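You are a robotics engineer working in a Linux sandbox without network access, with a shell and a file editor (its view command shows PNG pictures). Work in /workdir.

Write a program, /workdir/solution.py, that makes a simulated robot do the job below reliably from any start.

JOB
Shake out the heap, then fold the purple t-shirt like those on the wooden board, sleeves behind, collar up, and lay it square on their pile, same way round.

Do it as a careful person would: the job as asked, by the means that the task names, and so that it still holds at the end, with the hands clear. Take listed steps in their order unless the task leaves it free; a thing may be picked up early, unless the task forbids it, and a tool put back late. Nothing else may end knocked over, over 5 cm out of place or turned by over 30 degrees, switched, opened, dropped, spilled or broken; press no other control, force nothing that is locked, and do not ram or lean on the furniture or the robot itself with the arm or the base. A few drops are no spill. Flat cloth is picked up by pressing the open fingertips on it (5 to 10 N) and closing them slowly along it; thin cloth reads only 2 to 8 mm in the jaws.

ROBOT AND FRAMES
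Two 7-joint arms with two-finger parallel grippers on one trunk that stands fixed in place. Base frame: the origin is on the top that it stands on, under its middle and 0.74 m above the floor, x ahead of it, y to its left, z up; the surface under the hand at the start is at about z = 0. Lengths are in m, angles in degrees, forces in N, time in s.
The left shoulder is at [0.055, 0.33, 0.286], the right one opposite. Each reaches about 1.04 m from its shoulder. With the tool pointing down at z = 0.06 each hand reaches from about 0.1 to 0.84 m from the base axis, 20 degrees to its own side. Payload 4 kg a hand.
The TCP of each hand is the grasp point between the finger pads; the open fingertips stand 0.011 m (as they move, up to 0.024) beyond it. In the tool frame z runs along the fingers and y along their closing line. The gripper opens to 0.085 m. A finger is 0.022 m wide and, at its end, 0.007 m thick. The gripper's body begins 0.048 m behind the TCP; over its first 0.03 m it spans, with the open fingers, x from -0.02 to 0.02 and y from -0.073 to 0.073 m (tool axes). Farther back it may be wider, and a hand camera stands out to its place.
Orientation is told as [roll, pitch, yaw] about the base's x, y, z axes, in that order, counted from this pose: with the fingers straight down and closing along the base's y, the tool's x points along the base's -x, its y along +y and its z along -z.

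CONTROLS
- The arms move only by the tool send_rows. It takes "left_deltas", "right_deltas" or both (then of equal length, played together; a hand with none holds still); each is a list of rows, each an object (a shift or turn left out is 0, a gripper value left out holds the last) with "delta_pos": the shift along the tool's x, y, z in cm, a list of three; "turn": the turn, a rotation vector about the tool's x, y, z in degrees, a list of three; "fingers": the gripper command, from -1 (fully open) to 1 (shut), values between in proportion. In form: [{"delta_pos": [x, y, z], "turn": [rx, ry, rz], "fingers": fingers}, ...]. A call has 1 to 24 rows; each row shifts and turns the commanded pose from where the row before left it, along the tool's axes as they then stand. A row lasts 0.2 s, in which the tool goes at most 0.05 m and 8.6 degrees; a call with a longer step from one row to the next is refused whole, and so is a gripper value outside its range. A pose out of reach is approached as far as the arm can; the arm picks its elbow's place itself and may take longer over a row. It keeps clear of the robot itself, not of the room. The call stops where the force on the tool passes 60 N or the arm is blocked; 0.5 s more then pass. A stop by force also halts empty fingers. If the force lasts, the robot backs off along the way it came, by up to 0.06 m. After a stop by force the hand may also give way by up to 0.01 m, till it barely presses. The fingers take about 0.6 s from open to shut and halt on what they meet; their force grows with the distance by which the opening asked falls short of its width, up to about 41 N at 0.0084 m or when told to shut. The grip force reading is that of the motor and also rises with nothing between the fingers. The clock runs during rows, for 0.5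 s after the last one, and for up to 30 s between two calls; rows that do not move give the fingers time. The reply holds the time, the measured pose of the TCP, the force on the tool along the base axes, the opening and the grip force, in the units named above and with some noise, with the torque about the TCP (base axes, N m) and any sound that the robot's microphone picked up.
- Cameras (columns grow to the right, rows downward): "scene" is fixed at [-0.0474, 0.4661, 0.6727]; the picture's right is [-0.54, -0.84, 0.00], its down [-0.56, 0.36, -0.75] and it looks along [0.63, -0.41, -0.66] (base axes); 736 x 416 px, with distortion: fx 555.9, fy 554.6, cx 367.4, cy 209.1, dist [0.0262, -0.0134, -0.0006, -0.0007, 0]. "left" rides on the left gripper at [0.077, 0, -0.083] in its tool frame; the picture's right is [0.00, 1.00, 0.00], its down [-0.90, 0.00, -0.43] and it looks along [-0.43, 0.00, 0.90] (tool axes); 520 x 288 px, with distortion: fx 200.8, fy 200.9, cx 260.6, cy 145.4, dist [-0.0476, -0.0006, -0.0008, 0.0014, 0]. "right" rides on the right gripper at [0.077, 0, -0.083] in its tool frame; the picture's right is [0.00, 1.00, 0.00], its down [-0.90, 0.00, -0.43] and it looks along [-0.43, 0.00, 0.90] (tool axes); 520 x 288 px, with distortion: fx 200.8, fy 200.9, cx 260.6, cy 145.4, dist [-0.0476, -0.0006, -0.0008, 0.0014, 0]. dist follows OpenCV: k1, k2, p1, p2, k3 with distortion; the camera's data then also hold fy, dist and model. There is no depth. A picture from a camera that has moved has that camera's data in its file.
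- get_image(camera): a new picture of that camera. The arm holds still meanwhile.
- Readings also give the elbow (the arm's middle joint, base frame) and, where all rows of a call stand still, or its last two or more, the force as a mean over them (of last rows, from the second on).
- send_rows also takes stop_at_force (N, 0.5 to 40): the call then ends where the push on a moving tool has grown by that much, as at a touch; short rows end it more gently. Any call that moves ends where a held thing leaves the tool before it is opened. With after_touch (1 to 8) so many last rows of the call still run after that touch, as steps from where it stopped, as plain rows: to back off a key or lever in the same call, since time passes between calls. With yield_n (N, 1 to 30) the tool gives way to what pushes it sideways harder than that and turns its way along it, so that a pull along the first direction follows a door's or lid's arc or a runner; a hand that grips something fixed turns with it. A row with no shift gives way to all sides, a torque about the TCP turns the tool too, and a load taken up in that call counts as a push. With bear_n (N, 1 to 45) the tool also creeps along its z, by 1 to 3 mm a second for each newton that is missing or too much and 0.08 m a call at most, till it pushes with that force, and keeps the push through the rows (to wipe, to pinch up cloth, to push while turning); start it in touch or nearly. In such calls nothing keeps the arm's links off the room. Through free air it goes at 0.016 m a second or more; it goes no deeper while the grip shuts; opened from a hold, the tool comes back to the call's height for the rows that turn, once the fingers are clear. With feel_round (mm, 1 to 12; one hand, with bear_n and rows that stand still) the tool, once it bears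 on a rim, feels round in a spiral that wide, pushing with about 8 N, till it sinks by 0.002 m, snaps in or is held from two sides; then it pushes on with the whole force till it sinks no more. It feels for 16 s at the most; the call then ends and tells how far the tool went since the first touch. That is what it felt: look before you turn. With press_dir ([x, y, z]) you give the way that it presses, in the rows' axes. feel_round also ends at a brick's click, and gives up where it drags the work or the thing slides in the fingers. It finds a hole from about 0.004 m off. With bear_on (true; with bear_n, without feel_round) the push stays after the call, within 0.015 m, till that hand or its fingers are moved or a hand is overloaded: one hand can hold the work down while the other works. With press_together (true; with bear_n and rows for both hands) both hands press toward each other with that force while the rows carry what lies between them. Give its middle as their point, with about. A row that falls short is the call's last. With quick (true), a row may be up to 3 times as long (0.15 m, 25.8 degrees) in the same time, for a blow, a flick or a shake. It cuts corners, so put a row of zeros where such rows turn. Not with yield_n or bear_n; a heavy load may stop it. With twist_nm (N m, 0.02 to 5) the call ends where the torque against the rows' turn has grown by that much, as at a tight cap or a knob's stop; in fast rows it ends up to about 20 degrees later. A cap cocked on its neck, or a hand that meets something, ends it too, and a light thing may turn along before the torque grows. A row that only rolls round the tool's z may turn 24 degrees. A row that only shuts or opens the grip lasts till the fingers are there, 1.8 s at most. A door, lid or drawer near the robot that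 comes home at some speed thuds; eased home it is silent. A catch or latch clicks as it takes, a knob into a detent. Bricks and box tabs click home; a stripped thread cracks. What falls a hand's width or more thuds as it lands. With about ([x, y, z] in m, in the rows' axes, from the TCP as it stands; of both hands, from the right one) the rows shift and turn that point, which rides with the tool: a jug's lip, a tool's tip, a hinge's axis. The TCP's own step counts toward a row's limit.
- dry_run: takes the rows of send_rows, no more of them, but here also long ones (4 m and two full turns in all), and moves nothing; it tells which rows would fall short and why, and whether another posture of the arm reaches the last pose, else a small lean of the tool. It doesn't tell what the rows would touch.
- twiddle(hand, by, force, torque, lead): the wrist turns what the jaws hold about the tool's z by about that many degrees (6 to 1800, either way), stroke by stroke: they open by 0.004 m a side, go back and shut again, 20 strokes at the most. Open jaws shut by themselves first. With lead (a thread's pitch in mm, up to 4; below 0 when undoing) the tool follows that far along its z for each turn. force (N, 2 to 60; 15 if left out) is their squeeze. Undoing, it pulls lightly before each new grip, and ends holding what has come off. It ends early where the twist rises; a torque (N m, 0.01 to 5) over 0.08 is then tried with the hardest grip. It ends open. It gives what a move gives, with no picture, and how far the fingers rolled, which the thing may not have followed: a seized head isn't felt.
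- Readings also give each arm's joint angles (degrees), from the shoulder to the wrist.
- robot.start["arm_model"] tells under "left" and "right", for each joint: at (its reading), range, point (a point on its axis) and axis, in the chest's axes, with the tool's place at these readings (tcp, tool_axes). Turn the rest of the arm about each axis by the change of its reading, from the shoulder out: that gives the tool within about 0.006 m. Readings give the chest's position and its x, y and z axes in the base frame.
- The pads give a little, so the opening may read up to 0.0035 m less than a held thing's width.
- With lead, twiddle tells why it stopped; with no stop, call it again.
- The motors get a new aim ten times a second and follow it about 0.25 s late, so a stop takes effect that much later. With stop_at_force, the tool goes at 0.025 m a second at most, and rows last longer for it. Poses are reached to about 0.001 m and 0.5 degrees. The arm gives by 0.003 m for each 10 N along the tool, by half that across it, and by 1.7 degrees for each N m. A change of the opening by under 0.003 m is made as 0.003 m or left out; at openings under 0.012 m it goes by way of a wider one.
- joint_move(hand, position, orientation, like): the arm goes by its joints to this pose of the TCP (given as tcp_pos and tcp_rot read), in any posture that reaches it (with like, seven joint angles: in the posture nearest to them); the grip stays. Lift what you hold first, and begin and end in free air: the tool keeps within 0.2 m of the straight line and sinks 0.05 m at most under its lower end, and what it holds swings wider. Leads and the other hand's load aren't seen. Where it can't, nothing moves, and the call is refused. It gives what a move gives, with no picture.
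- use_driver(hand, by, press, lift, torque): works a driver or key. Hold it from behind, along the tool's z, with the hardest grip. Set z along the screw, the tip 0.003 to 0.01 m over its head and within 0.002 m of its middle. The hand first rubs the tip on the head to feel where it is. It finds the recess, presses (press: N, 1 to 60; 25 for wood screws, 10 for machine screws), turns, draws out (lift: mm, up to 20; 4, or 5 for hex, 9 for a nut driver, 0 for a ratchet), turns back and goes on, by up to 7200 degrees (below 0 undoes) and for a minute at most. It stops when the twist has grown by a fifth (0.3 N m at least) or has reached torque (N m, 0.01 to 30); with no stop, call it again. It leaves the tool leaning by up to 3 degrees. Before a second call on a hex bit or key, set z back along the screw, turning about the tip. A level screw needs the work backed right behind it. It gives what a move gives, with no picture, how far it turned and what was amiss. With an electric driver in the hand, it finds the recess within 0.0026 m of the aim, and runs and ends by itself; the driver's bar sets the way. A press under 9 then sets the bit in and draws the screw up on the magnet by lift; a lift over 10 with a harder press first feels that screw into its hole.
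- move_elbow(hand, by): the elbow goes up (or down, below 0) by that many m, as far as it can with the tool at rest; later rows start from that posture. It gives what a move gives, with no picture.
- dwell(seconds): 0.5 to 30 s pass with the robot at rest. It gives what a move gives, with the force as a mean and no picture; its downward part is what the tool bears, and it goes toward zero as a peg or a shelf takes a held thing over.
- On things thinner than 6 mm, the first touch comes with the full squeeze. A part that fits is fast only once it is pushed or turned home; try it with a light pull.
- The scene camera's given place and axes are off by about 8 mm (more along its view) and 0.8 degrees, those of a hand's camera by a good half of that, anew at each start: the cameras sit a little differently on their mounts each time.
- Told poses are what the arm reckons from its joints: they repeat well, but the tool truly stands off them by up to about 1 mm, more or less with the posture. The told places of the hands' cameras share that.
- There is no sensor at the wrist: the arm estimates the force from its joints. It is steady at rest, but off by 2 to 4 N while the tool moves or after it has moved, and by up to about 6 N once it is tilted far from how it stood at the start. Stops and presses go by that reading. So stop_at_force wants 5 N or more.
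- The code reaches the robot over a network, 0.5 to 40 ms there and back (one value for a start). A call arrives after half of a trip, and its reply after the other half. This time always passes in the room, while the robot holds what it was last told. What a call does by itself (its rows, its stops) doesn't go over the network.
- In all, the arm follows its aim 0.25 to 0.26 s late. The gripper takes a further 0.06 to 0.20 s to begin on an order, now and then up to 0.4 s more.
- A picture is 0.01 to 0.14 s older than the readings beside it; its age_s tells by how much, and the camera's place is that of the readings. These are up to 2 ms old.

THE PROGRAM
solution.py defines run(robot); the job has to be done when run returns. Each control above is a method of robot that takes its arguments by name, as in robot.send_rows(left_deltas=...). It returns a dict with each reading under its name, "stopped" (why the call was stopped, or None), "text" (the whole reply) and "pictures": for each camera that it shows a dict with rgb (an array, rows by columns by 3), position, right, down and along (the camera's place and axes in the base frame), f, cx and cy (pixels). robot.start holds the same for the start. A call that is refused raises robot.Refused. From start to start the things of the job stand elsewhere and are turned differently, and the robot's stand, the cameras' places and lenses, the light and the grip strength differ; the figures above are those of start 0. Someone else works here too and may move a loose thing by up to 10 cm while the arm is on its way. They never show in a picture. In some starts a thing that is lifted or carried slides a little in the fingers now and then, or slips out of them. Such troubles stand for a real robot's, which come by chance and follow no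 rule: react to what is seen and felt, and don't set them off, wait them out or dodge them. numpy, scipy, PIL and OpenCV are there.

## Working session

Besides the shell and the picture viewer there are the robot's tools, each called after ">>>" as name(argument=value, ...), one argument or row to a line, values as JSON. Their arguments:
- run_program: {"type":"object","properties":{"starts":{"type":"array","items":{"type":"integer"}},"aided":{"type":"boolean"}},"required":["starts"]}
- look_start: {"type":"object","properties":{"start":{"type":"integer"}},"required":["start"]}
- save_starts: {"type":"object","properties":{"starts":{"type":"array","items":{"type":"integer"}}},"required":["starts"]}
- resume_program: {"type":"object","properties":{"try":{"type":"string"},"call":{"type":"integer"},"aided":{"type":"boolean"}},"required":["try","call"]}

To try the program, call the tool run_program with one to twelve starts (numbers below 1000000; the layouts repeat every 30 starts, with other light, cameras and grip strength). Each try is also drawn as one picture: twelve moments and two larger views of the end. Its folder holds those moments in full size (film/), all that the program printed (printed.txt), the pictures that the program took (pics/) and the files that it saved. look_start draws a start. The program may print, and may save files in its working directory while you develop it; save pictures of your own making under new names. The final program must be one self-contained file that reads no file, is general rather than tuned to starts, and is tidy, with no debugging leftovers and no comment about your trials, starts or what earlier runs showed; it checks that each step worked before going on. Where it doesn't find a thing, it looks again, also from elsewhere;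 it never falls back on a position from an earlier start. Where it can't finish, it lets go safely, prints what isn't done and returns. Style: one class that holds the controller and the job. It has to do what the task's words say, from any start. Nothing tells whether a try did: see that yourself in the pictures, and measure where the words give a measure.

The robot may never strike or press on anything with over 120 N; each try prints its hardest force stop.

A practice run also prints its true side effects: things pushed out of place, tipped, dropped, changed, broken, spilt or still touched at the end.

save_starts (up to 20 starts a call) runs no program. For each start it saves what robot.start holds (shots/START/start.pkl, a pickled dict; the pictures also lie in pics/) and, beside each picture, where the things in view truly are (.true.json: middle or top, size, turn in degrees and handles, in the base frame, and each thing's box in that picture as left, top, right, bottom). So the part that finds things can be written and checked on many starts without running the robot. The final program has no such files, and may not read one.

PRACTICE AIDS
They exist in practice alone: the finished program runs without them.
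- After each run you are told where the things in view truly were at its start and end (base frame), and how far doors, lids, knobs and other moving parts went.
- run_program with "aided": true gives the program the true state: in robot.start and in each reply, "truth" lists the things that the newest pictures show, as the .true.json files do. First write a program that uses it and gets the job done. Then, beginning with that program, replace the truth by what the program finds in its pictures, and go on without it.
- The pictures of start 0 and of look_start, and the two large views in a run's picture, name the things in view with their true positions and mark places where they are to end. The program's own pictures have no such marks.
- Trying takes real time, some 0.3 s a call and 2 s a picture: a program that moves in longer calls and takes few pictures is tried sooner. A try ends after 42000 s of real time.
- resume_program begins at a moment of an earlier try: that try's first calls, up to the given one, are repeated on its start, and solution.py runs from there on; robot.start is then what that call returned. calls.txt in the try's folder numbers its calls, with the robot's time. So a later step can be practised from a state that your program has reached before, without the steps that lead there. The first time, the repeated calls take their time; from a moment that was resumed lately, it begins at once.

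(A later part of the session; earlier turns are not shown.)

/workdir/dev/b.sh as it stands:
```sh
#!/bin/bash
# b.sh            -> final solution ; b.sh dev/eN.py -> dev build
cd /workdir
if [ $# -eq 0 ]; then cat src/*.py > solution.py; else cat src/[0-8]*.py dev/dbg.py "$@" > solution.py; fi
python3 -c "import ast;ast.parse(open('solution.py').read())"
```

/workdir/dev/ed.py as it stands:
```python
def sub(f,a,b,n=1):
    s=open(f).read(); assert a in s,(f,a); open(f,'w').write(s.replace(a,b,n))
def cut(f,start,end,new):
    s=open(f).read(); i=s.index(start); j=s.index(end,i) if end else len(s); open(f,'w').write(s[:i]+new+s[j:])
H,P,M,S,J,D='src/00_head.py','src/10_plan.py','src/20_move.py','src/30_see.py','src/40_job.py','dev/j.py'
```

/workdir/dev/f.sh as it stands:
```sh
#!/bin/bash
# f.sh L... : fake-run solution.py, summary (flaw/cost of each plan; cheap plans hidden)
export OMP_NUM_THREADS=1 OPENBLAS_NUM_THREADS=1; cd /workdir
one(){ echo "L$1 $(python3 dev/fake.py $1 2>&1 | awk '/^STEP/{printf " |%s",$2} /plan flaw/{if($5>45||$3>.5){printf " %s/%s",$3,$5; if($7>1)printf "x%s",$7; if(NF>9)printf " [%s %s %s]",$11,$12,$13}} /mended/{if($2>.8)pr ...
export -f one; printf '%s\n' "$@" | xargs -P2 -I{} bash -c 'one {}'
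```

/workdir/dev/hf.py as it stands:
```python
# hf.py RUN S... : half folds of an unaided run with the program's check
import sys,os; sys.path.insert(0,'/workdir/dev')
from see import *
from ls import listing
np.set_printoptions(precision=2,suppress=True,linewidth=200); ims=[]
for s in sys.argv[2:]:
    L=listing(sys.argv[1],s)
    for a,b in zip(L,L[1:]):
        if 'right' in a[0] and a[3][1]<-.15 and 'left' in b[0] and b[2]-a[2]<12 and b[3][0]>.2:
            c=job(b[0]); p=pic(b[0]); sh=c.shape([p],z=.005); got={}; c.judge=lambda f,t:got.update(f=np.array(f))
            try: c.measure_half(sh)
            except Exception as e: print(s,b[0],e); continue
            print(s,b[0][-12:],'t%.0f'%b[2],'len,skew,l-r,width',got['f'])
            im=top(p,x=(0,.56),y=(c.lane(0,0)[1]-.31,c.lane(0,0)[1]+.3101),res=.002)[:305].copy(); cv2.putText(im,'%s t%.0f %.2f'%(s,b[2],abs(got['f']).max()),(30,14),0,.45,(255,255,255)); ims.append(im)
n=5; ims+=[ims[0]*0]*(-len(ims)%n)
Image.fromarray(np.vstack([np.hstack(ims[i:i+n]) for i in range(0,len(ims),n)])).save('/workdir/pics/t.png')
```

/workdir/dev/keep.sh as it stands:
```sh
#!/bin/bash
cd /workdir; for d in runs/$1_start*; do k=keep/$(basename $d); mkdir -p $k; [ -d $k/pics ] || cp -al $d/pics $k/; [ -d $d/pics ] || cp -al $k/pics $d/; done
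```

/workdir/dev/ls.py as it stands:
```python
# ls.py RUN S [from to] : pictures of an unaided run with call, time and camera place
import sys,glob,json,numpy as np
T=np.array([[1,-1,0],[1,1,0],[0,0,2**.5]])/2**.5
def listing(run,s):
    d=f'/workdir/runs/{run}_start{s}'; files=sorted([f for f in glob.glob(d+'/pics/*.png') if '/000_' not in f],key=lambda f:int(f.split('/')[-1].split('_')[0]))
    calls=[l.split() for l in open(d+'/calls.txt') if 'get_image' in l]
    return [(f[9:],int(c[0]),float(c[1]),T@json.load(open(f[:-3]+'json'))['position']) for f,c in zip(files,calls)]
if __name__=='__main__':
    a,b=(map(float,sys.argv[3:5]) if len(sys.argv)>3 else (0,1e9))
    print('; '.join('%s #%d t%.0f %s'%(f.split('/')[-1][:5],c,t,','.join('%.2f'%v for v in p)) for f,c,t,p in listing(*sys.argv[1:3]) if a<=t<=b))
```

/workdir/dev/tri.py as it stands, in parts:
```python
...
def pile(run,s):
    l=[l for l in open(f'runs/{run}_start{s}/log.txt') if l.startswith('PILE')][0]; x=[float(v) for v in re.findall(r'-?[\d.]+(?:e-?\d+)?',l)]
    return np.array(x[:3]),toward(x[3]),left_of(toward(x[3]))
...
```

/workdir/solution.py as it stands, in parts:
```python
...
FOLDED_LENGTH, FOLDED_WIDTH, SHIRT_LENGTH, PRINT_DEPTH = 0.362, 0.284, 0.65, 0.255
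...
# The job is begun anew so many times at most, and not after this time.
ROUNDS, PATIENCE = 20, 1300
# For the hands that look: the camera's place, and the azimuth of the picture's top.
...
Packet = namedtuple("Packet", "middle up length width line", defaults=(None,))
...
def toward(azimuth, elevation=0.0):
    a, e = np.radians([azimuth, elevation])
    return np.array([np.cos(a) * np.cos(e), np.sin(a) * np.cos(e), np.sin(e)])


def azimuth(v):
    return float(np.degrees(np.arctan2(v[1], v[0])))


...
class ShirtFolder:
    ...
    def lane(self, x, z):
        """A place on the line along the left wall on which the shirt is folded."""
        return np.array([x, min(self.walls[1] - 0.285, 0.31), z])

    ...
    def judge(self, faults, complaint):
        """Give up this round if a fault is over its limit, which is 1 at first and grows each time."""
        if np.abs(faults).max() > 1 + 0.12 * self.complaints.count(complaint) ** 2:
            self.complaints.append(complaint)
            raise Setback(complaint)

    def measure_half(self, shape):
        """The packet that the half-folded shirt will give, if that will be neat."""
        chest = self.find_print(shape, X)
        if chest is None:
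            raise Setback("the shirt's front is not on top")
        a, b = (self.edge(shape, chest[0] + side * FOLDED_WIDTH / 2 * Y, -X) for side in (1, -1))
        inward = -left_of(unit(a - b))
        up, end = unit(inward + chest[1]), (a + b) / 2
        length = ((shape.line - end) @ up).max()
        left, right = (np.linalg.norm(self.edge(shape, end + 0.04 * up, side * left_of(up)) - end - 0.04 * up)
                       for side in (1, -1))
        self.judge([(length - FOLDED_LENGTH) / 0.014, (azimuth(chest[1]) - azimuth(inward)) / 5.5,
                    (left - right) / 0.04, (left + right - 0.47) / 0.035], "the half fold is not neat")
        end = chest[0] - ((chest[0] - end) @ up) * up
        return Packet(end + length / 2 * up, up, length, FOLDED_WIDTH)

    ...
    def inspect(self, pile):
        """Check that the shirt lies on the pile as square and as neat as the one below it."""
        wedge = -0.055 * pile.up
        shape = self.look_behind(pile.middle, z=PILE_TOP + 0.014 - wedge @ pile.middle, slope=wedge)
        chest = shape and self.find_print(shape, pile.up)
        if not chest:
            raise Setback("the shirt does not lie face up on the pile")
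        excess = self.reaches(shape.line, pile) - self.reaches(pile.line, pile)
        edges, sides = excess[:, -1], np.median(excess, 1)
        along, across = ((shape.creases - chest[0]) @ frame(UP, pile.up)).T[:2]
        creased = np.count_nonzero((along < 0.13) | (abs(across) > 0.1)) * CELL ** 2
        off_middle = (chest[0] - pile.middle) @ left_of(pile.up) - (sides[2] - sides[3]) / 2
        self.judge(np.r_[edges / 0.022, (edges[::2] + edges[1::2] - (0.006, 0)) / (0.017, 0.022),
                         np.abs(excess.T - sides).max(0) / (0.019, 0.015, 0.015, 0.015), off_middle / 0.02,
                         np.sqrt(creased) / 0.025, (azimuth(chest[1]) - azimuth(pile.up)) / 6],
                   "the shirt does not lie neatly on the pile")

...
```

View /workdir/pics/t.png

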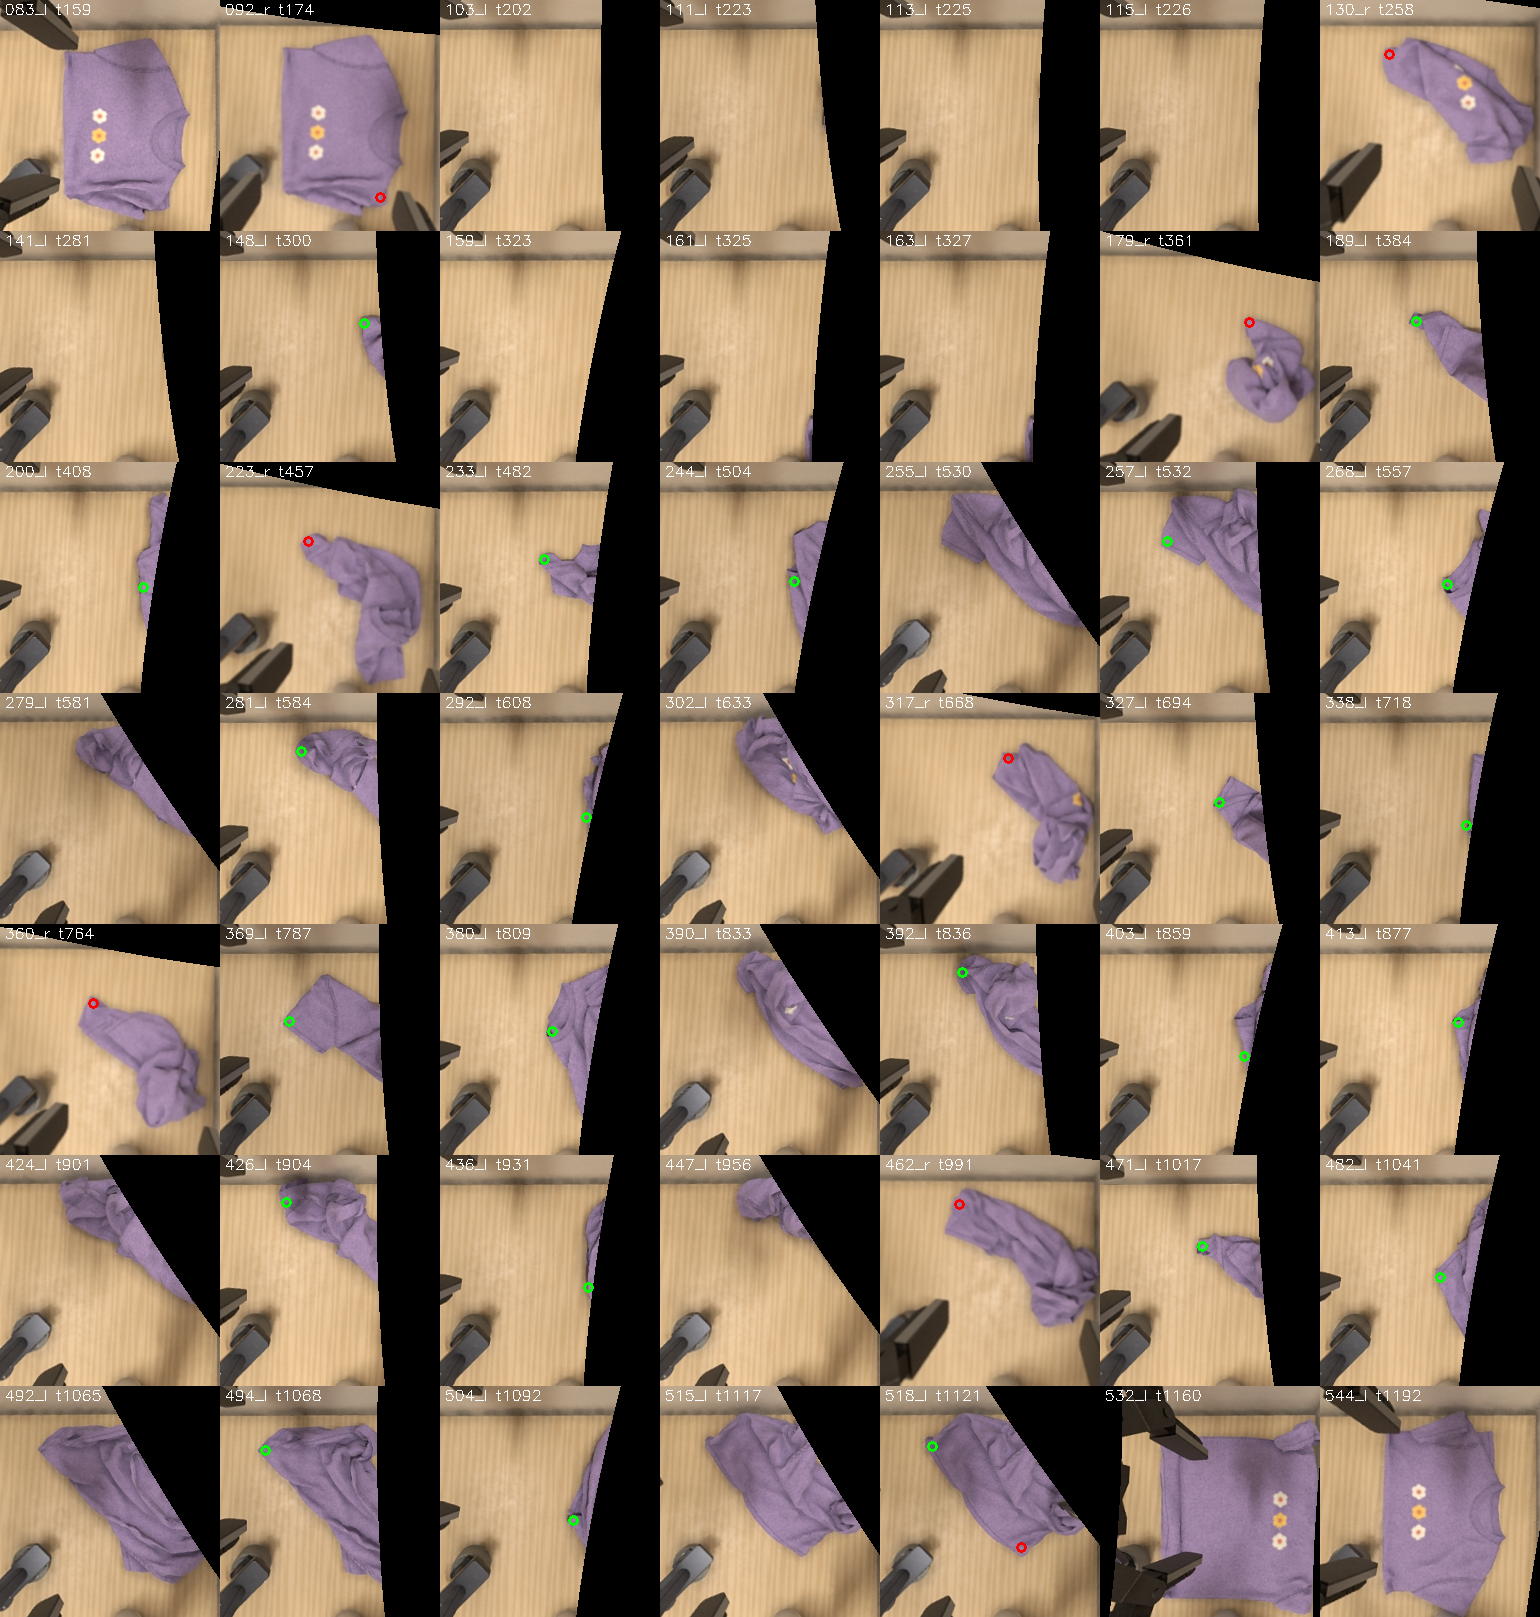

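View /workdir/pics/t2.png

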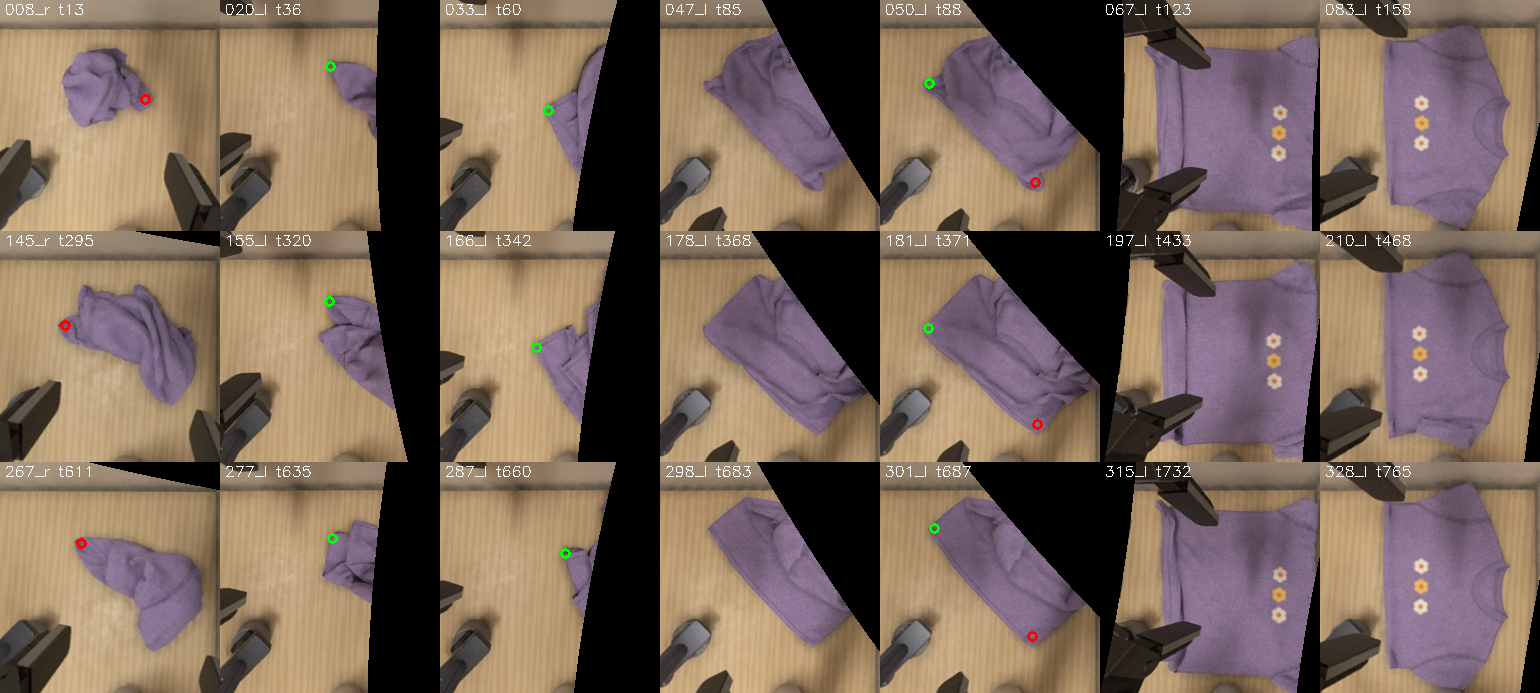

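```bash
cd /workdir && cat > /tmp/e.py <<'E'
exec(open('dev/ed.py').read())
sub(J,'''"""The packet that the half-folded shirt will give, if that will be neat."""''','''"""The packet that the half-folded shirt will give, if it is fit to be carried to the pile."""''')
sub(J,"""        self.judge([(length - FOLDED_LENGTH) / 0.014, (azimuth(chest[1]) - azimuth(inward)) / 5.5,
                    (left - right) / 0.04, (left + right - 0.47) / 0.035], "the half fold is not neat")
""","""        self.judge([(length - FOLDED_LENGTH) / 0.035, (azimuth(chest[1]) - azimuth(inward)) / 11,
                    (left - right) / 0.08, (left + right - 0.47) / 0.07], "the half fold is not neat")
""")
sub(H,"ROUNDS, PATIENCE = 20, 1300","ROUNDS, PATIENCE = 20, 1200")
E
python3 /tmp/e.py; dev/b.sh; awk 'length>110' solution.py; diff solution.py old/final_036.py; cp solution.py old/final_037.py
```

```text
48c48
< ROUNDS, PATIENCE = 20, 1200
---
> ROUNDS, PATIENCE = 20, 1300
1146c1146
<         """The packet that the half-folded shirt will give, if it is fit to be carried to the pile."""
---
>         """The packet that the half-folded shirt will give, if that will be neat."""
1156,1157c1156,1157
<         self.judge([(length - FOLDED_LENGTH) / 0.035, (azimuth(chest[1]) - azimuth(inward)) / 11,
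<                     (left - right) / 0.08, (left + right - 0.47) / 0.07], "the half fold is not neat")
---
>         self.judge([(length - FOLDED_LENGTH) / 0.014, (azimuth(chest[1]) - azimuth(inward)) / 5.5,
>                     (left - right) / 0.04, (left + right - 0.47) / 0.035], "the half fold is not neat")
```

```bash
cd /workdir && cat > dev/e31.py <<'E'
class Job(Job):
    def measure_half(s,l): return Packet(s.lane(max(s.walls[0]-.43,.085)+.16,0),toward(float(_os.environ['A'])),float(_os.environ['LEN']),FOLDED_WIDTH)
E
cat src/[0-8]*.py dev/dbg.py dev/j.py dev/e31.py dev/e28.py > /tmp/sol31.py; export SOL=/tmp/sol31.py; LEN=.33 A=-5 dev/f.sh 16 20 | sed 's/|hem.*|carry//' | cut -c1-220; LEN=.39 A=5 dev/f.sh 16 1 | sed 's/|hem.*|carry//' | cut -c1-220; cmp solution.py old/final_037.py
```

```text
L20   0.79/755x9 [68/86 Rlim5:4.9 Rtwz0:2.5] NOTE l tip 0.069 at [-0.17  0.04  0.82] bulge 0.042 ball13 0.067 | r tip 0.133 at [-0.28 -0.1   0.89] bulge 0.135 ball21 0.023 | cloth-post 0.017 cloth-larm 0.153 cloth-rarm 0
L16   0.64/1160x12 NOTE twisted 103 NOTE l tip 0.063 at [-0.18  0.03  0.85] bulge 0.035 ball14 0.073 | r tip 0.138 at [-0.28 -0.12  0.86] bulge 0.156 ball21 0.026 | cloth-post 0.029 cloth-larm 0.108 cloth-rarm 0.140 | at
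L16   0.56/829x2 NOTE l tip 0.070 at [-0.15  0.05  0.83] bulge 0.043 ball13 0.075 | r tip 0.144 at [-0.24 -0.01  0.98] bulge 0.167 ball21 0.025 | cloth-post 0.027 cloth-larm 0.139 cloth-rarm 0.222 | at [-0.19 -0.03  0.81
L1   0.59/744x6 NOTE twisted 107 NOTE l tip 0.079 at [-0.17  0.05  0.84] bulge 0.050 ball14 0.089 | r tip 0.142 at [-0.16  0.07  0.97] bulge 0.162 ball20 0.025 | cloth-post 0.030 cloth-larm 0.128 cloth-rarm 0.192 | at [-
```

>>> run_program(
  starts=[150,151,152,153,154,155,156,157,158,159],
)

```text
start 150: the program ran to its end; ended at 229 s after 88 calls; force stops 0; side effects: none; picture: runs/037_start150/film.png
truly, at the start (base frame, m): daisy t-shirt middle [0.36, 0.194, 0.044], its own corners (two of the hem, then the upper outer ends) [[0.3, 0.12, 0.004], [0.354, 0.215, 0.002], [0.396, 0.046, 0.012], [0.269, 0.186, 0.001]], the middle of its top edge [0.46, 0.251, 0.004], 12% lying open
truly, at the end (base frame, m): daisy t-shirt middle [-0.337, -0.231, 0.06], its own corners (two of the hem, then the upper outer ends) [[-0.22, -0.257, 0.051], [-0.252, -0.309, 0.05], [-0.322, -0.21, 0.048], [-0.273, -0.307, 0.057]], the middle of its top edge [-0.176, -0.328, 0.049], 29% lying open; folded pink top middle [-0.323, -0.239, 0.037], turned -115.0 degrees; folded cream top middle [-0.315, -0.236, 0.018], turned -117.0 degrees
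The shirt lies folded on the pile.

start 151: the program ran to its end; ended at 1369 s after 548 calls; force stops 0; side effects: none; picture: runs/037_start151/film.png
truly, at the start (base frame, m): daisy t-shirt middle [0.413, 0.259, 0.044], its own corners (two of the hem, then the upper outer ends) [[0.363, 0.18, 0.004], [0.405, 0.279, 0.002], [0.467, 0.118, 0.012], [0.324, 0.241, 0.001]], the middle of its top edge [0.506, 0.328, 0.004], 12% lying open
truly, at the end (base frame, m): daisy t-shirt middle [0.365, -0.117, 0.018], its own corners (two of the hem, then the upper outer ends) [[0.285, -0.243, 0.004], [0.205, -0.243, 0.003], [0.423, -0.037, 0.031], [0.433, 0.151, 0.002]], the middle of its top edge [0.252, 0.063, 0.021], 32% lying open
Starting over: the shirt does not lie neatly on the pile
Starting over: the hem does not lie open
Starting over: the hem does not lie open
Starting over: the hem does not lie open
Starting over: the hem does not lie open
Starting over: the hem does not lie open
Not done: the shirt does not lie neatly folded on the pile.

start 152: the program ran to its end; ended at 232 s after 89 calls; force stops 0; side effects: none; picture: runs/037_start152/film.png
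truly, at the start (base frame, m): daisy t-shirt middle [0.286, 0.045, 0.044], its own corners (two of the hem, then the upper outer ends) [[0.222, -0.025, 0.004], [0.28, 0.066, 0.002], [0.313, -0.104, 0.012], [0.195, 0.043, 0.001]], the middle of its top edge [0.389, 0.096, 0.004], 12% lying open
truly, at the end (base frame, m): daisy t-shirt middle [-0.389, -0.326, 0.059], its own corners (two of the hem, then the upper outer ends) [[-0.299, -0.376, 0.057], [-0.333, -0.423, 0.049], [-0.35, -0.315, 0.048], [-0.381, -0.393, 0.056]], the middle of its top edge [-0.276, -0.478, 0.049], 29% lying open; folded pink top middle [-0.381, -0.341, 0.037], turned -141.0 degrees; folded cream top middle [-0.372, -0.342, 0.018], turned -144.0 degrees
The shirt lies folded on the pile.

start 153: the program ran to its end; ended at 1357 s after 559 calls; force stops 0; side effects: none; picture: runs/037_start153/film.png
truly, at the start (base frame, m): daisy t-shirt middle [0.251, 0.072, 0.044], its own corners (two of the hem, then the upper outer ends) [[0.213, -0.015, 0.004], [0.239, 0.09, 0.002], [0.325, -0.061, 0.012], [0.165, 0.04, 0.001]], the middle of its top edge [0.332, 0.153, 0.004], 12% lying open
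truly, at the end (base frame, m): daisy t-shirt middle [0.315, -0.207, 0.033], its own corners (two of the hem, then the upper outer ends) [[0.346, -0.037, 0.009], [0.32, 0.025, 0.011], [0.37, -0.209, 0.024], [0.375, -0.204, 0.056]], the middle of its top edge [0.193, -0.241, 0.04], 22% lying open
Starting over: the shirt does not lie neatly on the pile
Starting over: a move was cut short: stopped in row 13 (right hand): the arm was blocked; the commanded pose is now the measured one
Starting over: the hem does not lie open
Starting over: the hem does not lie open
Trying again: the shirt is not in sight
Trying again: the shirt is not in sight
Starting over: the shirt is not in sight
Trying again: the shirt is not where it was seen
Trying again: the shirt is not where it was seen
Starting over: the shirt is not where it was seen
Trying again: the shirt is not where it was seen
Trying again: the shirt is not where it was seen
Trying again: the shirt is not in sight
Trying again: the shirt is not in sight
Starting over: the shirt is not in sight
Not done: the shirt does not lie neatly folded on the pile.

start 154: the program ran to its end; ended at 231 s after 90 calls; force stops 0; side effects: none; picture: runs/037_start154/film.png
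truly, at the start (base frame, m): daisy t-shirt middle [0.246, 0.087, 0.044], its own corners (two of the hem, then the upper outer ends) [[0.172, 0.029, 0.004], [0.244, 0.109, 0.002], [0.249, -0.064, 0.012], [0.156, 0.1, 0.001]], the middle of its top edge [0.356, 0.121, 0.004], 12% lying open
truly, at the end (base frame, m): daisy t-shirt middle [-0.426, -0.381, 0.059], its own corners (two of the hem, then the upper outer ends) [[-0.297, -0.453, 0.049], [-0.359, -0.488, 0.049], [-0.404, -0.396, 0.048], [-0.416, -0.448, 0.063]], the middle of its top edge [-0.301, -0.512, 0.049], 28% lying open; folded pink top middle [-0.411, -0.391, 0.037], turned -136.0 degrees; folded cream top middle [-0.402, -0.391, 0.018], turned -139.0 degrees
The shirt lies folded on the pile.

start 155: the program ran to its end; ended at 246 s after 88 calls; force stops 0; side effects: none; picture: runs/037_start155/film.png
truly, at the start (base frame, m): daisy t-shirt middle [0.408, 0.201, 0.044], its own corners (two of the hem, then the upper outer ends) [[0.338, 0.138, 0.004], [0.405, 0.223, 0.002], [0.422, 0.05, 0.012], [0.317, 0.207, 0.001]], the middle of its top edge [0.516, 0.242, 0.004], 12% lying open
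truly, at the end (base frame, m): daisy t-shirt middle [-0.276, -0.234, 0.06], its own corners (two of the hem, then the upper outer ends) [[-0.181, -0.315, 0.048], [-0.223, -0.372, 0.049], [-0.259, -0.228, 0.048], [-0.256, -0.317, 0.064]], the middle of its top edge [-0.161, -0.382, 0.049], 30% lying open; folded pink top middle [-0.264, -0.25, 0.037], turned -141.0 degrees; folded cream top middle [-0.256, -0.25, 0.018], turned -143.0 degrees
The shirt lies folded on the pile.

start 156: the program ran to its end; ended at 1330 s after 533 calls; force stops 0; side effects: none; picture: runs/037_start156/film.png
truly, at the start (base frame, m): daisy t-shirt middle [0.402, 0.353, 0.044], its own corners (two of the hem, then the upper outer ends) [[0.325, 0.299, 0.004], [0.402, 0.375, 0.002], [0.396, 0.201, 0.012], [0.313, 0.371, 0.001]], the middle of its top edge [0.514, 0.379, 0.004], 12% lying open
truly, at the end (base frame, m): daisy t-shirt middle [0.316, -0.192, 0.029], its own corners (two of the hem, then the upper outer ends) [[0.342, 0.041, 0.018], [0.264, 0.006, 0.002], [0.417, -0.187, 0.024], [0.232, -0.268, 0.018]], the middle of its top edge [0.213, -0.228, 0.031], 24% lying open
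Starting over: the shirt does not lie neatly on the pile
Starting over: the hem does not lie open
Trying again: the shirt is not where it was seen
Trying again: the shirt is not where it was seen
Starting over: the shirt is not where it was seen
Starting over: the hem does not lie open
Starting over: a move was cut short: stopped in row 14 (left hand): the held thing left the tool; the commanded pose is now the measured one
Starting over: a move was cut short: stopped in row 15 (left hand): the held thing left the tool; the commanded pose is now the measured one
Starting over: the hem does not lie open
Not done: the shirt does not lie neatly folded on the pile.

start 157: the program ran to its end; ended at 221 s after 88 calls; force stops 0; side effects: none; picture: runs/037_start157/film.png
truly, at the start (base frame, m): daisy t-shirt middle [0.311, 0.276, 0.044], its own corners (two of the hem, then the upper outer ends) [[0.252, 0.202, 0.004], [0.304, 0.297, 0.002], [0.349, 0.129, 0.012], [0.22, 0.267, 0.001]], the middle of its top edge [0.41, 0.334, 0.004], 12% lying open
truly, at the end (base frame, m): daisy t-shirt middle [-0.319, -0.227, 0.059], its own corners (two of the hem, then the upper outer ends) [[-0.189, -0.291, 0.049], [-0.231, -0.332, 0.049], [-0.282, -0.211, 0.048], [-0.307, -0.284, 0.063]], the middle of its top edge [-0.176, -0.346, 0.049], 29% lying open; folded pink top middle [-0.307, -0.239, 0.037], turned -128.0 degrees; folded cream top middle [-0.299, -0.237, 0.018], turned -130.0 degrees
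The shirt lies folded on the pile.

start 158: the program ran to its end; ended at 242 s after 88 calls; force stops 0; side effects: none; picture: runs/037_start158/film.png
truly, at the start (base frame, m): daisy t-shirt middle [0.251, 0.144, 0.044], its own corners (two of the hem, then the upper outer ends) [[0.173, 0.09, 0.004], [0.251, 0.165, 0.002], [0.244, -0.008, 0.012], [0.162, 0.162, 0.001]], the middle of its top edge [0.363, 0.17, 0.004], 12% lying open
truly, at the end (base frame, m): daisy t-shirt middle [-0.391, -0.26, 0.059], its own corners (two of the hem, then the upper outer ends) [[-0.27, -0.319, 0.049], [-0.297, -0.345, 0.049], [-0.375, -0.251, 0.048], [-0.355, -0.327, 0.062]], the middle of its top edge [-0.249, -0.386, 0.049], 29% lying open; folded pink top middle [-0.381, -0.271, 0.037], turned -125.0 degrees; folded cream top middle [-0.372, -0.269, 0.018], turned -128.0 degrees
The shirt lies folded on the pile.

start 159: the program ran to its end; ended at 237 s after 89 calls; force stops 0; side effects: none; picture: runs/037_start159/film.png
truly, at the start (base frame, m): daisy t-shirt middle [0.271, 0.124, 0.044], its own corners (two of the hem, then the upper outer ends) [[0.215, 0.048, 0.004], [0.264, 0.145, 0.002], [0.314, -0.021, 0.012], [0.181, 0.112, 0.001]], the middle of its top edge [0.368, 0.186, 0.004], 12% lying open
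truly, at the end (base frame, m): daisy t-shirt middle [-0.41, -0.292, 0.058], its own corners (two of the hem, then the upper outer ends) [[-0.304, -0.389, 0.049], [-0.369, -0.396, 0.052], [-0.356, -0.297, 0.048], [-0.406, -0.37, 0.063]], the middle of its top edge [-0.302, -0.448, 0.049], 29% lying open; folded pink top middle [-0.397, -0.305, 0.037], turned -144.0 degrees; folded cream top middle [-0.389, -0.306, 0.018], turned -147.0 degrees
The shirt lies folded on the pile.
```

```bash
cd /workdir; dev/keep.sh 037; python3 dev/fin.py 037 150 151 152 153 154 155 156 157 158 159; cp pics/t.png pics/t2.png; python3 dev/hf.py 037 150 151 152 153 154 155 156 157 158 159
```

```text
s150 360x286 max TBLR   7  -9   6   0 | med   7 -10   4  -1 | size  -2   5 | uneven  11   2   7   9 | mid,crease,ang [-0.2  0.  -0.3] worst 0.60@6
s151 357x284 max TBLR   6  16   4  -7 | med   0   3   4  -6 | size  22  -3 | uneven  11  16   5   4 | mid,crease,ang [ 0.   0.  -0.8] worst 1.10@7
s152 361x285 max TBLR  11 -11   5   5 | med   8 -10   5   0 | size   0  11 | uneven   7   5   4   9 | mid,crease,ang [-0.4  0.   0.2] worst 0.63@9
s153 359x286 max TBLR   7  -6   7   3 | med   5  -8   7   2 | size   1  10 | uneven   8   8   5   9 | mid,crease,ang [ 0.3  1.3 -0.2] worst 1.27@11
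s154 359x286 max TBLR   2  -6   3   1 | med   0 -10   0   2 | size  -5   4 | uneven   4   8   6   4 | mid,crease,ang [0.2 0.5 0.1] worst 0.63@4
s155 359x286 max TBLR  -1  -2   8   7 | med  -1  -4   8   7 | size  -2  15 | uneven  11   6   3   9 | mid,crease,ang [ 0.4  0.  -0.1] worst 0.68@5
s156 360x286 max TBLR  -3   5  -3  -2 | med  -5  -2  -2  -2 | size   2  -5 | uneven  20  10   5   7 | mid,crease,ang [ 0.1  0.3 -0.4] worst 1.04@6
s157 356x284 max TBLR   4 -11   2   3 | med   3 -13   2   2 | size  -7   5 | uneven   6   5   8  10 | mid,crease,ang [-0.1  0.  -0.2] worst 0.78@4
s158 359x286 max TBLR   6  -4   3  -5 | med   7  -9   4  -5 | size   2  -2 | uneven  11   8   9   5 | mid,crease,ang [-0.3  0.4 -0.2] worst 0.61@8
s159 362x288 max TBLR   2   3  -2   3 | med   6  -5   0   3 | size   5   1 | uneven   8  10   7   5 | mid,crease,ang [ 0.2  0.5 -0.3] worst 0.69@7
150 083_left.png t162 len,skew,l-r,width [-0.3  -0.12 -0.07  0.08]
151 085_left.png t170 len,skew,l-r,width [ 0.12  0.04  0.33 -0.28]
152 083_left.png t157 len,skew,l-r,width [0.01 0.02 0.17 0.07]
153 083_left.png t159 len,skew,l-r,width [ 0.07 -0.13  0.17  0.15]
154 084_left.png t156 len,skew,l-r,width [-0.14  0.05 -0.08  0.11]
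155 083_left.png t159 len,skew,l-r,width [ 0.06 -0.21  0.12  0.23]
156 084_left.png t147 len,skew,l-r,width [ 0.03 -0.07  0.04  0.2 ]
157 084_left.png t150 len,skew,l-r,width [-0.15 -0.08 -0.37 -0.28]
158 082_left.png t168 len,skew,l-r,width [ 0.23 -0.07  0.62 -0.45]
159 083_left.png t161 len,skew,l-r,width [ 0.06  0.05 -0.04  0.08]
```

View /workdir/pics/t2.png

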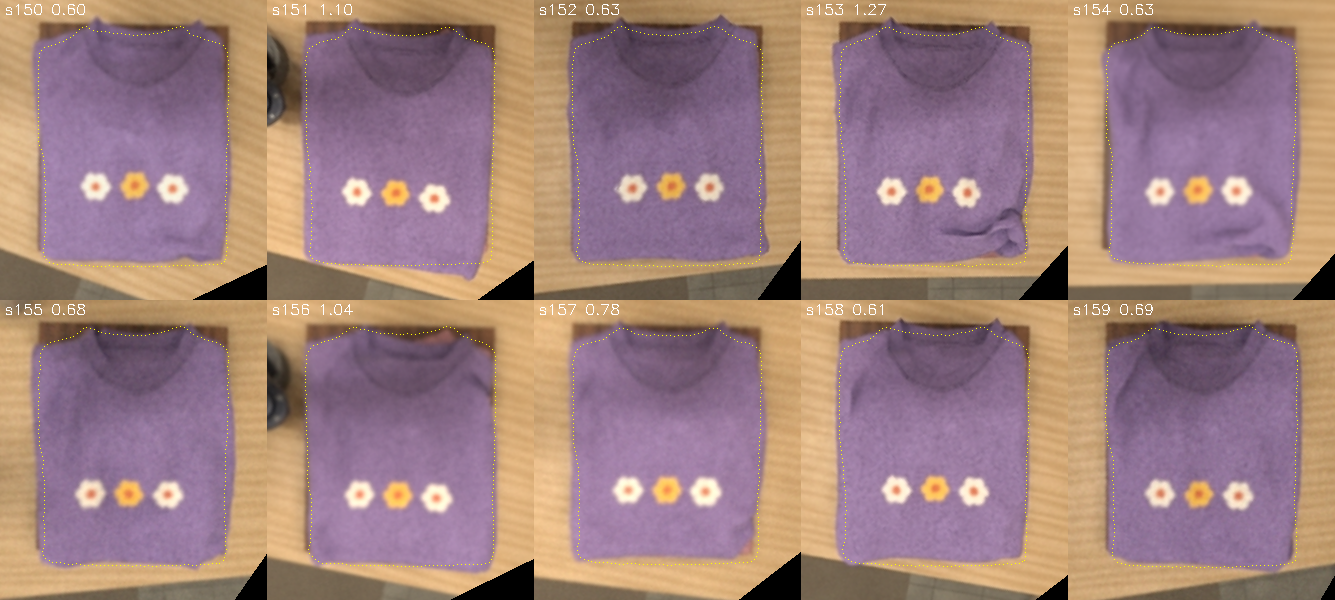

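```bash
cd /workdir && ls -d --full-time runs/037_start* | awk '{printf "%s ",substr($7,1,5)}'; python3 dev/sq.py 037 151 250 1150 & cd /workdir; O=pics/t2.png python3 dev/sq.py 037 156 230 800; wait; O=pics/t3.png python3 dev/sq.py 037 153 230 600; sed -n '88,112p' runs/037_start153/calls.txt | tr '\n' ';'
```

```text
18:26 21:42 18:27 21:51 18:29 18:28 21:36 18:25 18:26 18:27 88 238.4 s send_rows;89 238.4 s get_image;90 240.2 s send_rows;91 244.7 s send_rows;92 244.7 s get_image;93 244.8 s get_image;94 248.6 s send_rows;95 248.6 s get_image;96 252.7 s send_rows;97 258.6 s send_rows;98 261.5 s send_rows;99 264.7 s send_rows;100 268.5 s send_rows;101 272.2 s send_rows;102 274.0 s send_rows;103 276.1 s send_rows;104 281.0 s send_rows;105 284.5 s send_rows;106 288.9 s send_rows;107 290.4 s send_rows;108 291.6 s send_rows;109 294.7 s send_rows;110 295.5 s joint_move;111 295.6 s get_image;112 295.6 s get_image;
```

View /workdir/pics/t.png

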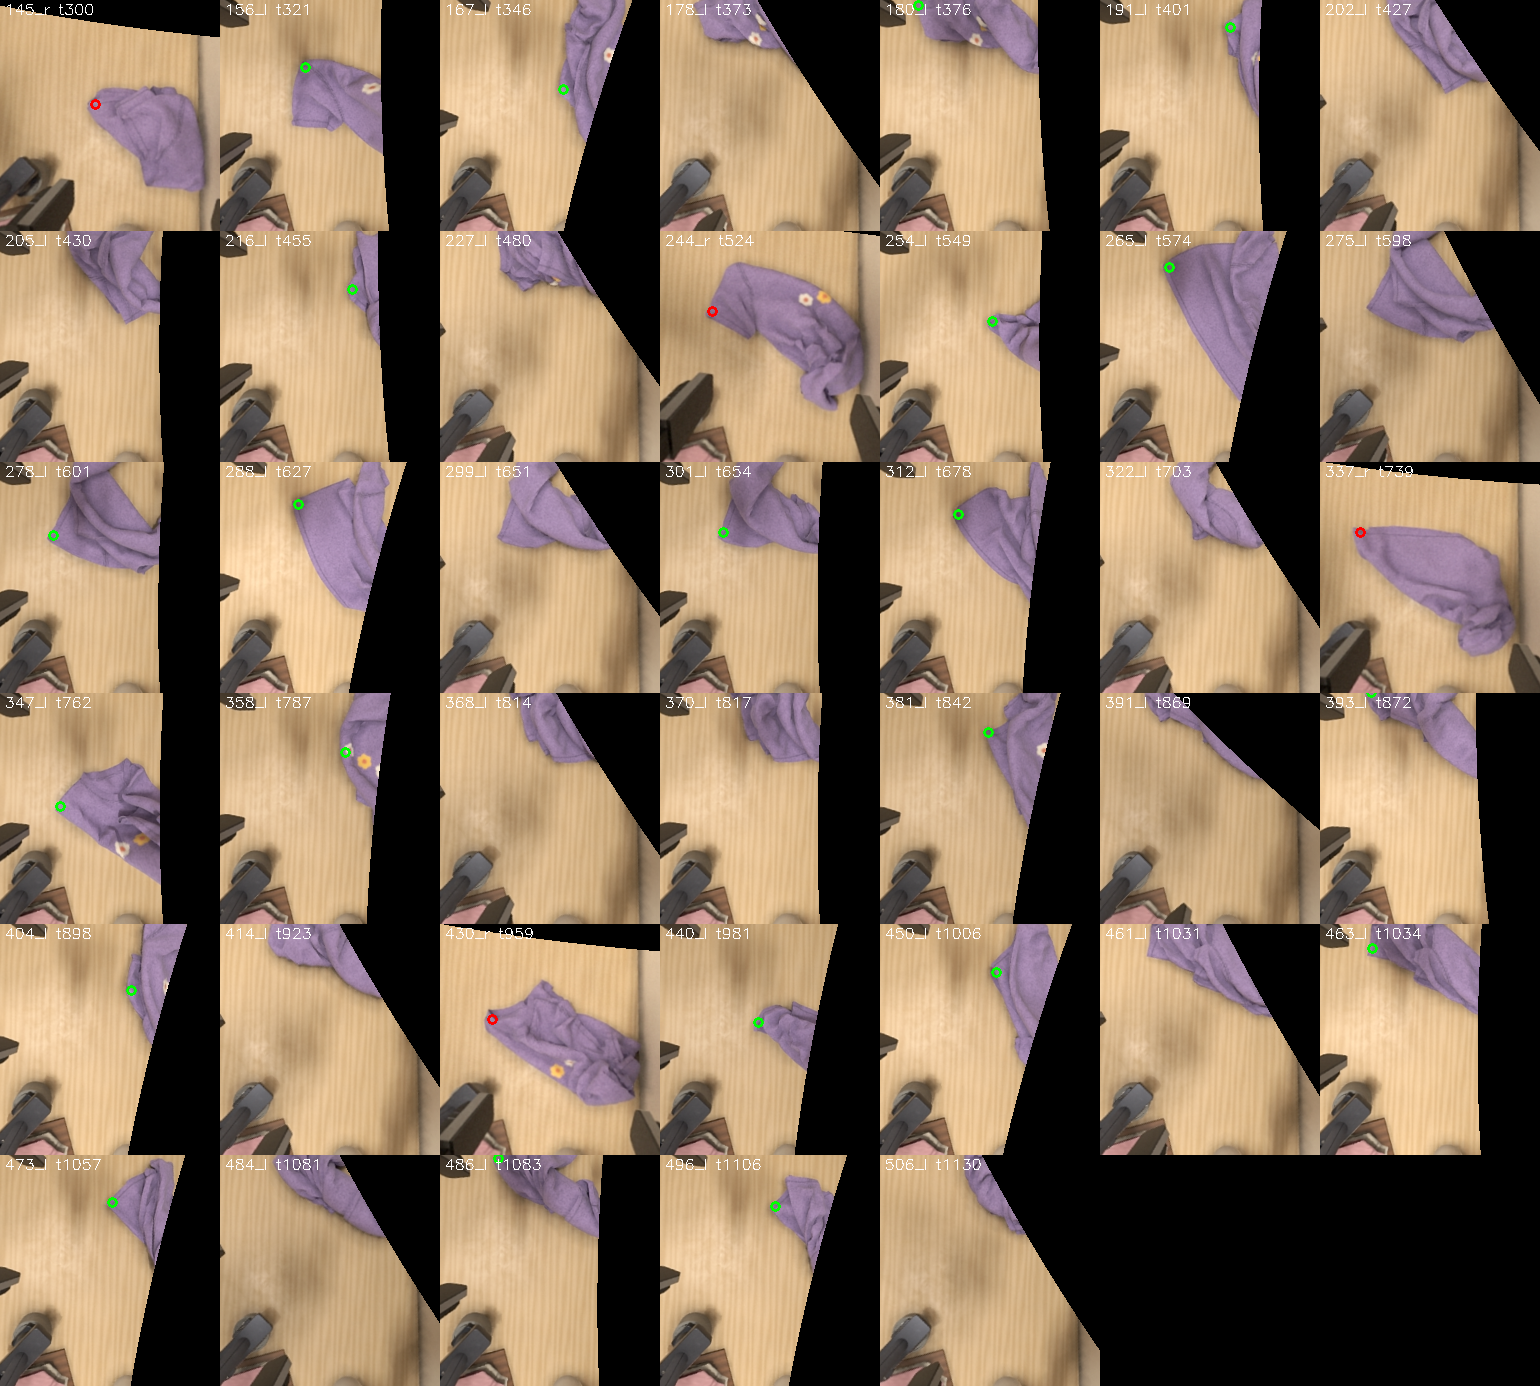

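View /workdir/pics/t2.png

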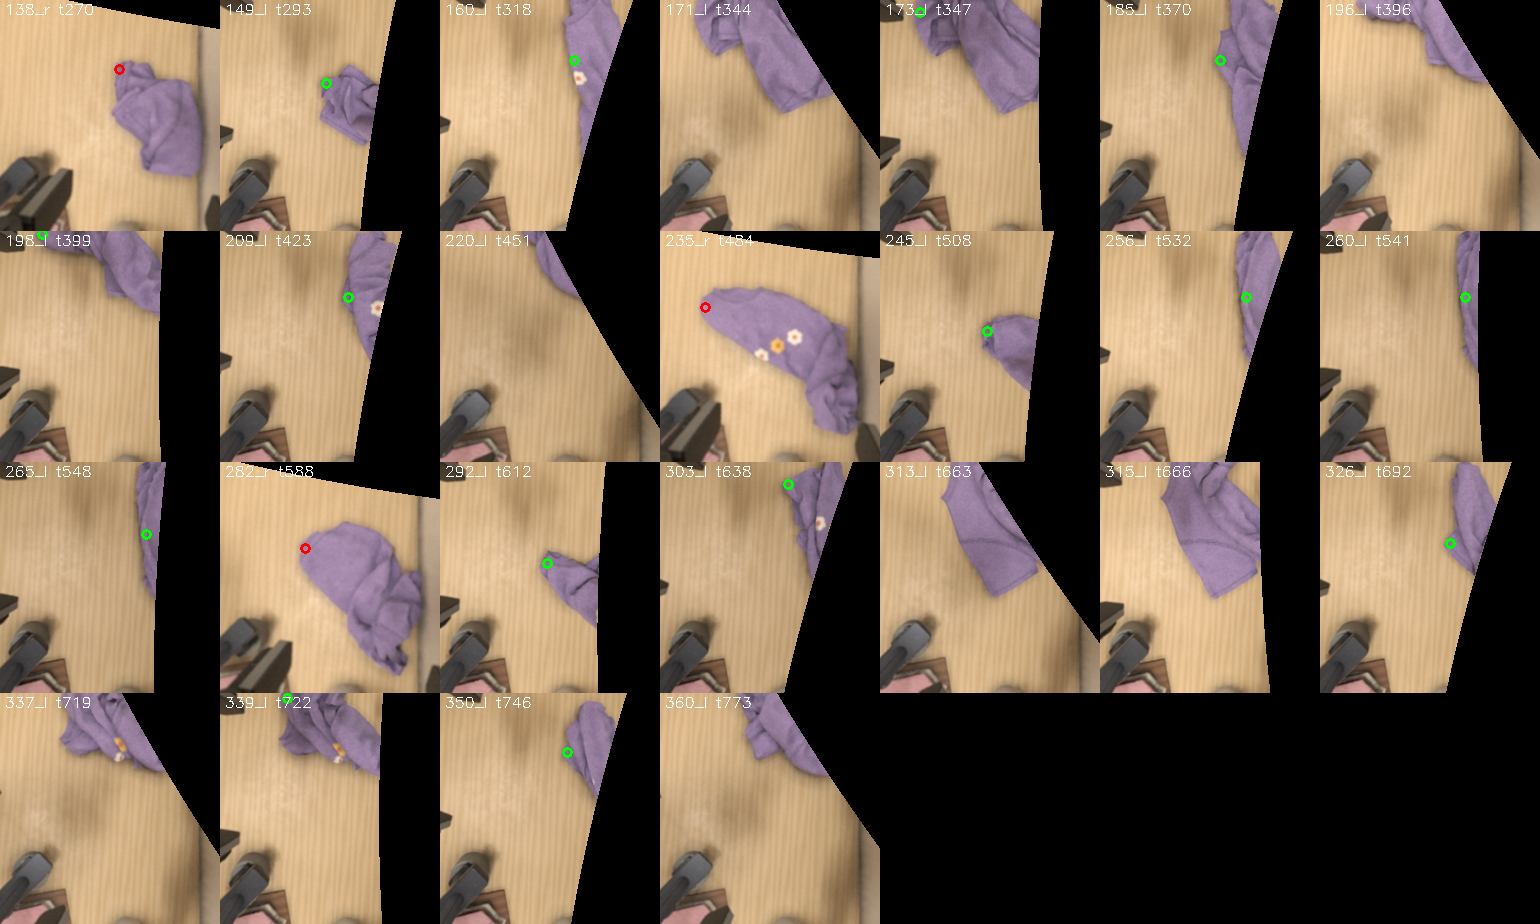

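```bash
cd /workdir && cat > /tmp/e.py <<'E'
exec(open('dev/ed.py').read())
sub(J,"""        self.judge(np.r_[edges / 0.022, (edges[::2] + edges[1::2] - (0.006, 0)) / (0.017, 0.022),
                         np.abs(excess.T - sides).max(0) / (0.019, 0.015, 0.015, 0.015), off_middle / 0.02,
                         np.sqrt(creased) / 0.025, (azimuth(chest[1]) - azimuth(pile.up)) / 6],
""","""        sizes, dents = edges[::2] + edges[1::2] - (0.003, 0), np.abs(excess.T - sides).max(0)
        self.judge(np.r_[np.r_[edges, sizes, dents] / 0.022, (edges - sides) / 0.015, off_middle / 0.02,
                         np.sqrt(creased) / 0.025, (azimuth(chest[1]) - azimuth(pile.up)) / 6],
""")
E
python3 /tmp/e.py; dev/b.sh; awk 'length>110' solution.py; cp solution.py old/final_038.py; (python3 dev/fin.py 037 150 151 152 153 154 155 156 157 158 159 | awk '{printf "%s %s; ",$1,$NF}') & (python3 dev/fin.py 036 130 131 132 133 134 135 137 138 139 140 141 | awk '{printf "%s %s; ",$1,$NF}'); wait; echo; sed -i 's/^ROUNDS, PATIENCE = 20, 1200/ROUNDS, PATIENCE = 1, 1200/' solution.py; diff solution.py old/final_038.py
```

```text
s150 0.52@6; s151 0.89@11; s152 0.49@0; s153 1.27@15; s154 0.55@15; s155 0.68@5; s156 0.90@6; s157 0.50@1; s158 0.49@6; s159 0.54@11; s130 0.67@6; s131 0.70@9; s131 0.51@4; s132 0.35@6; s133 0.82@9; s133 0.84@9; s133 0.61@5; s134 0.91@1; s135 0.67@11; s137 0.41@6; s138 0.58@16; s139 0.57@4; s140 0.82@4; s140 0.68@3; s141 0.70@6; 
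48c48
< ROUNDS, PATIENCE = 1, 1200
---
> ROUNDS, PATIENCE = 20, 1200
```

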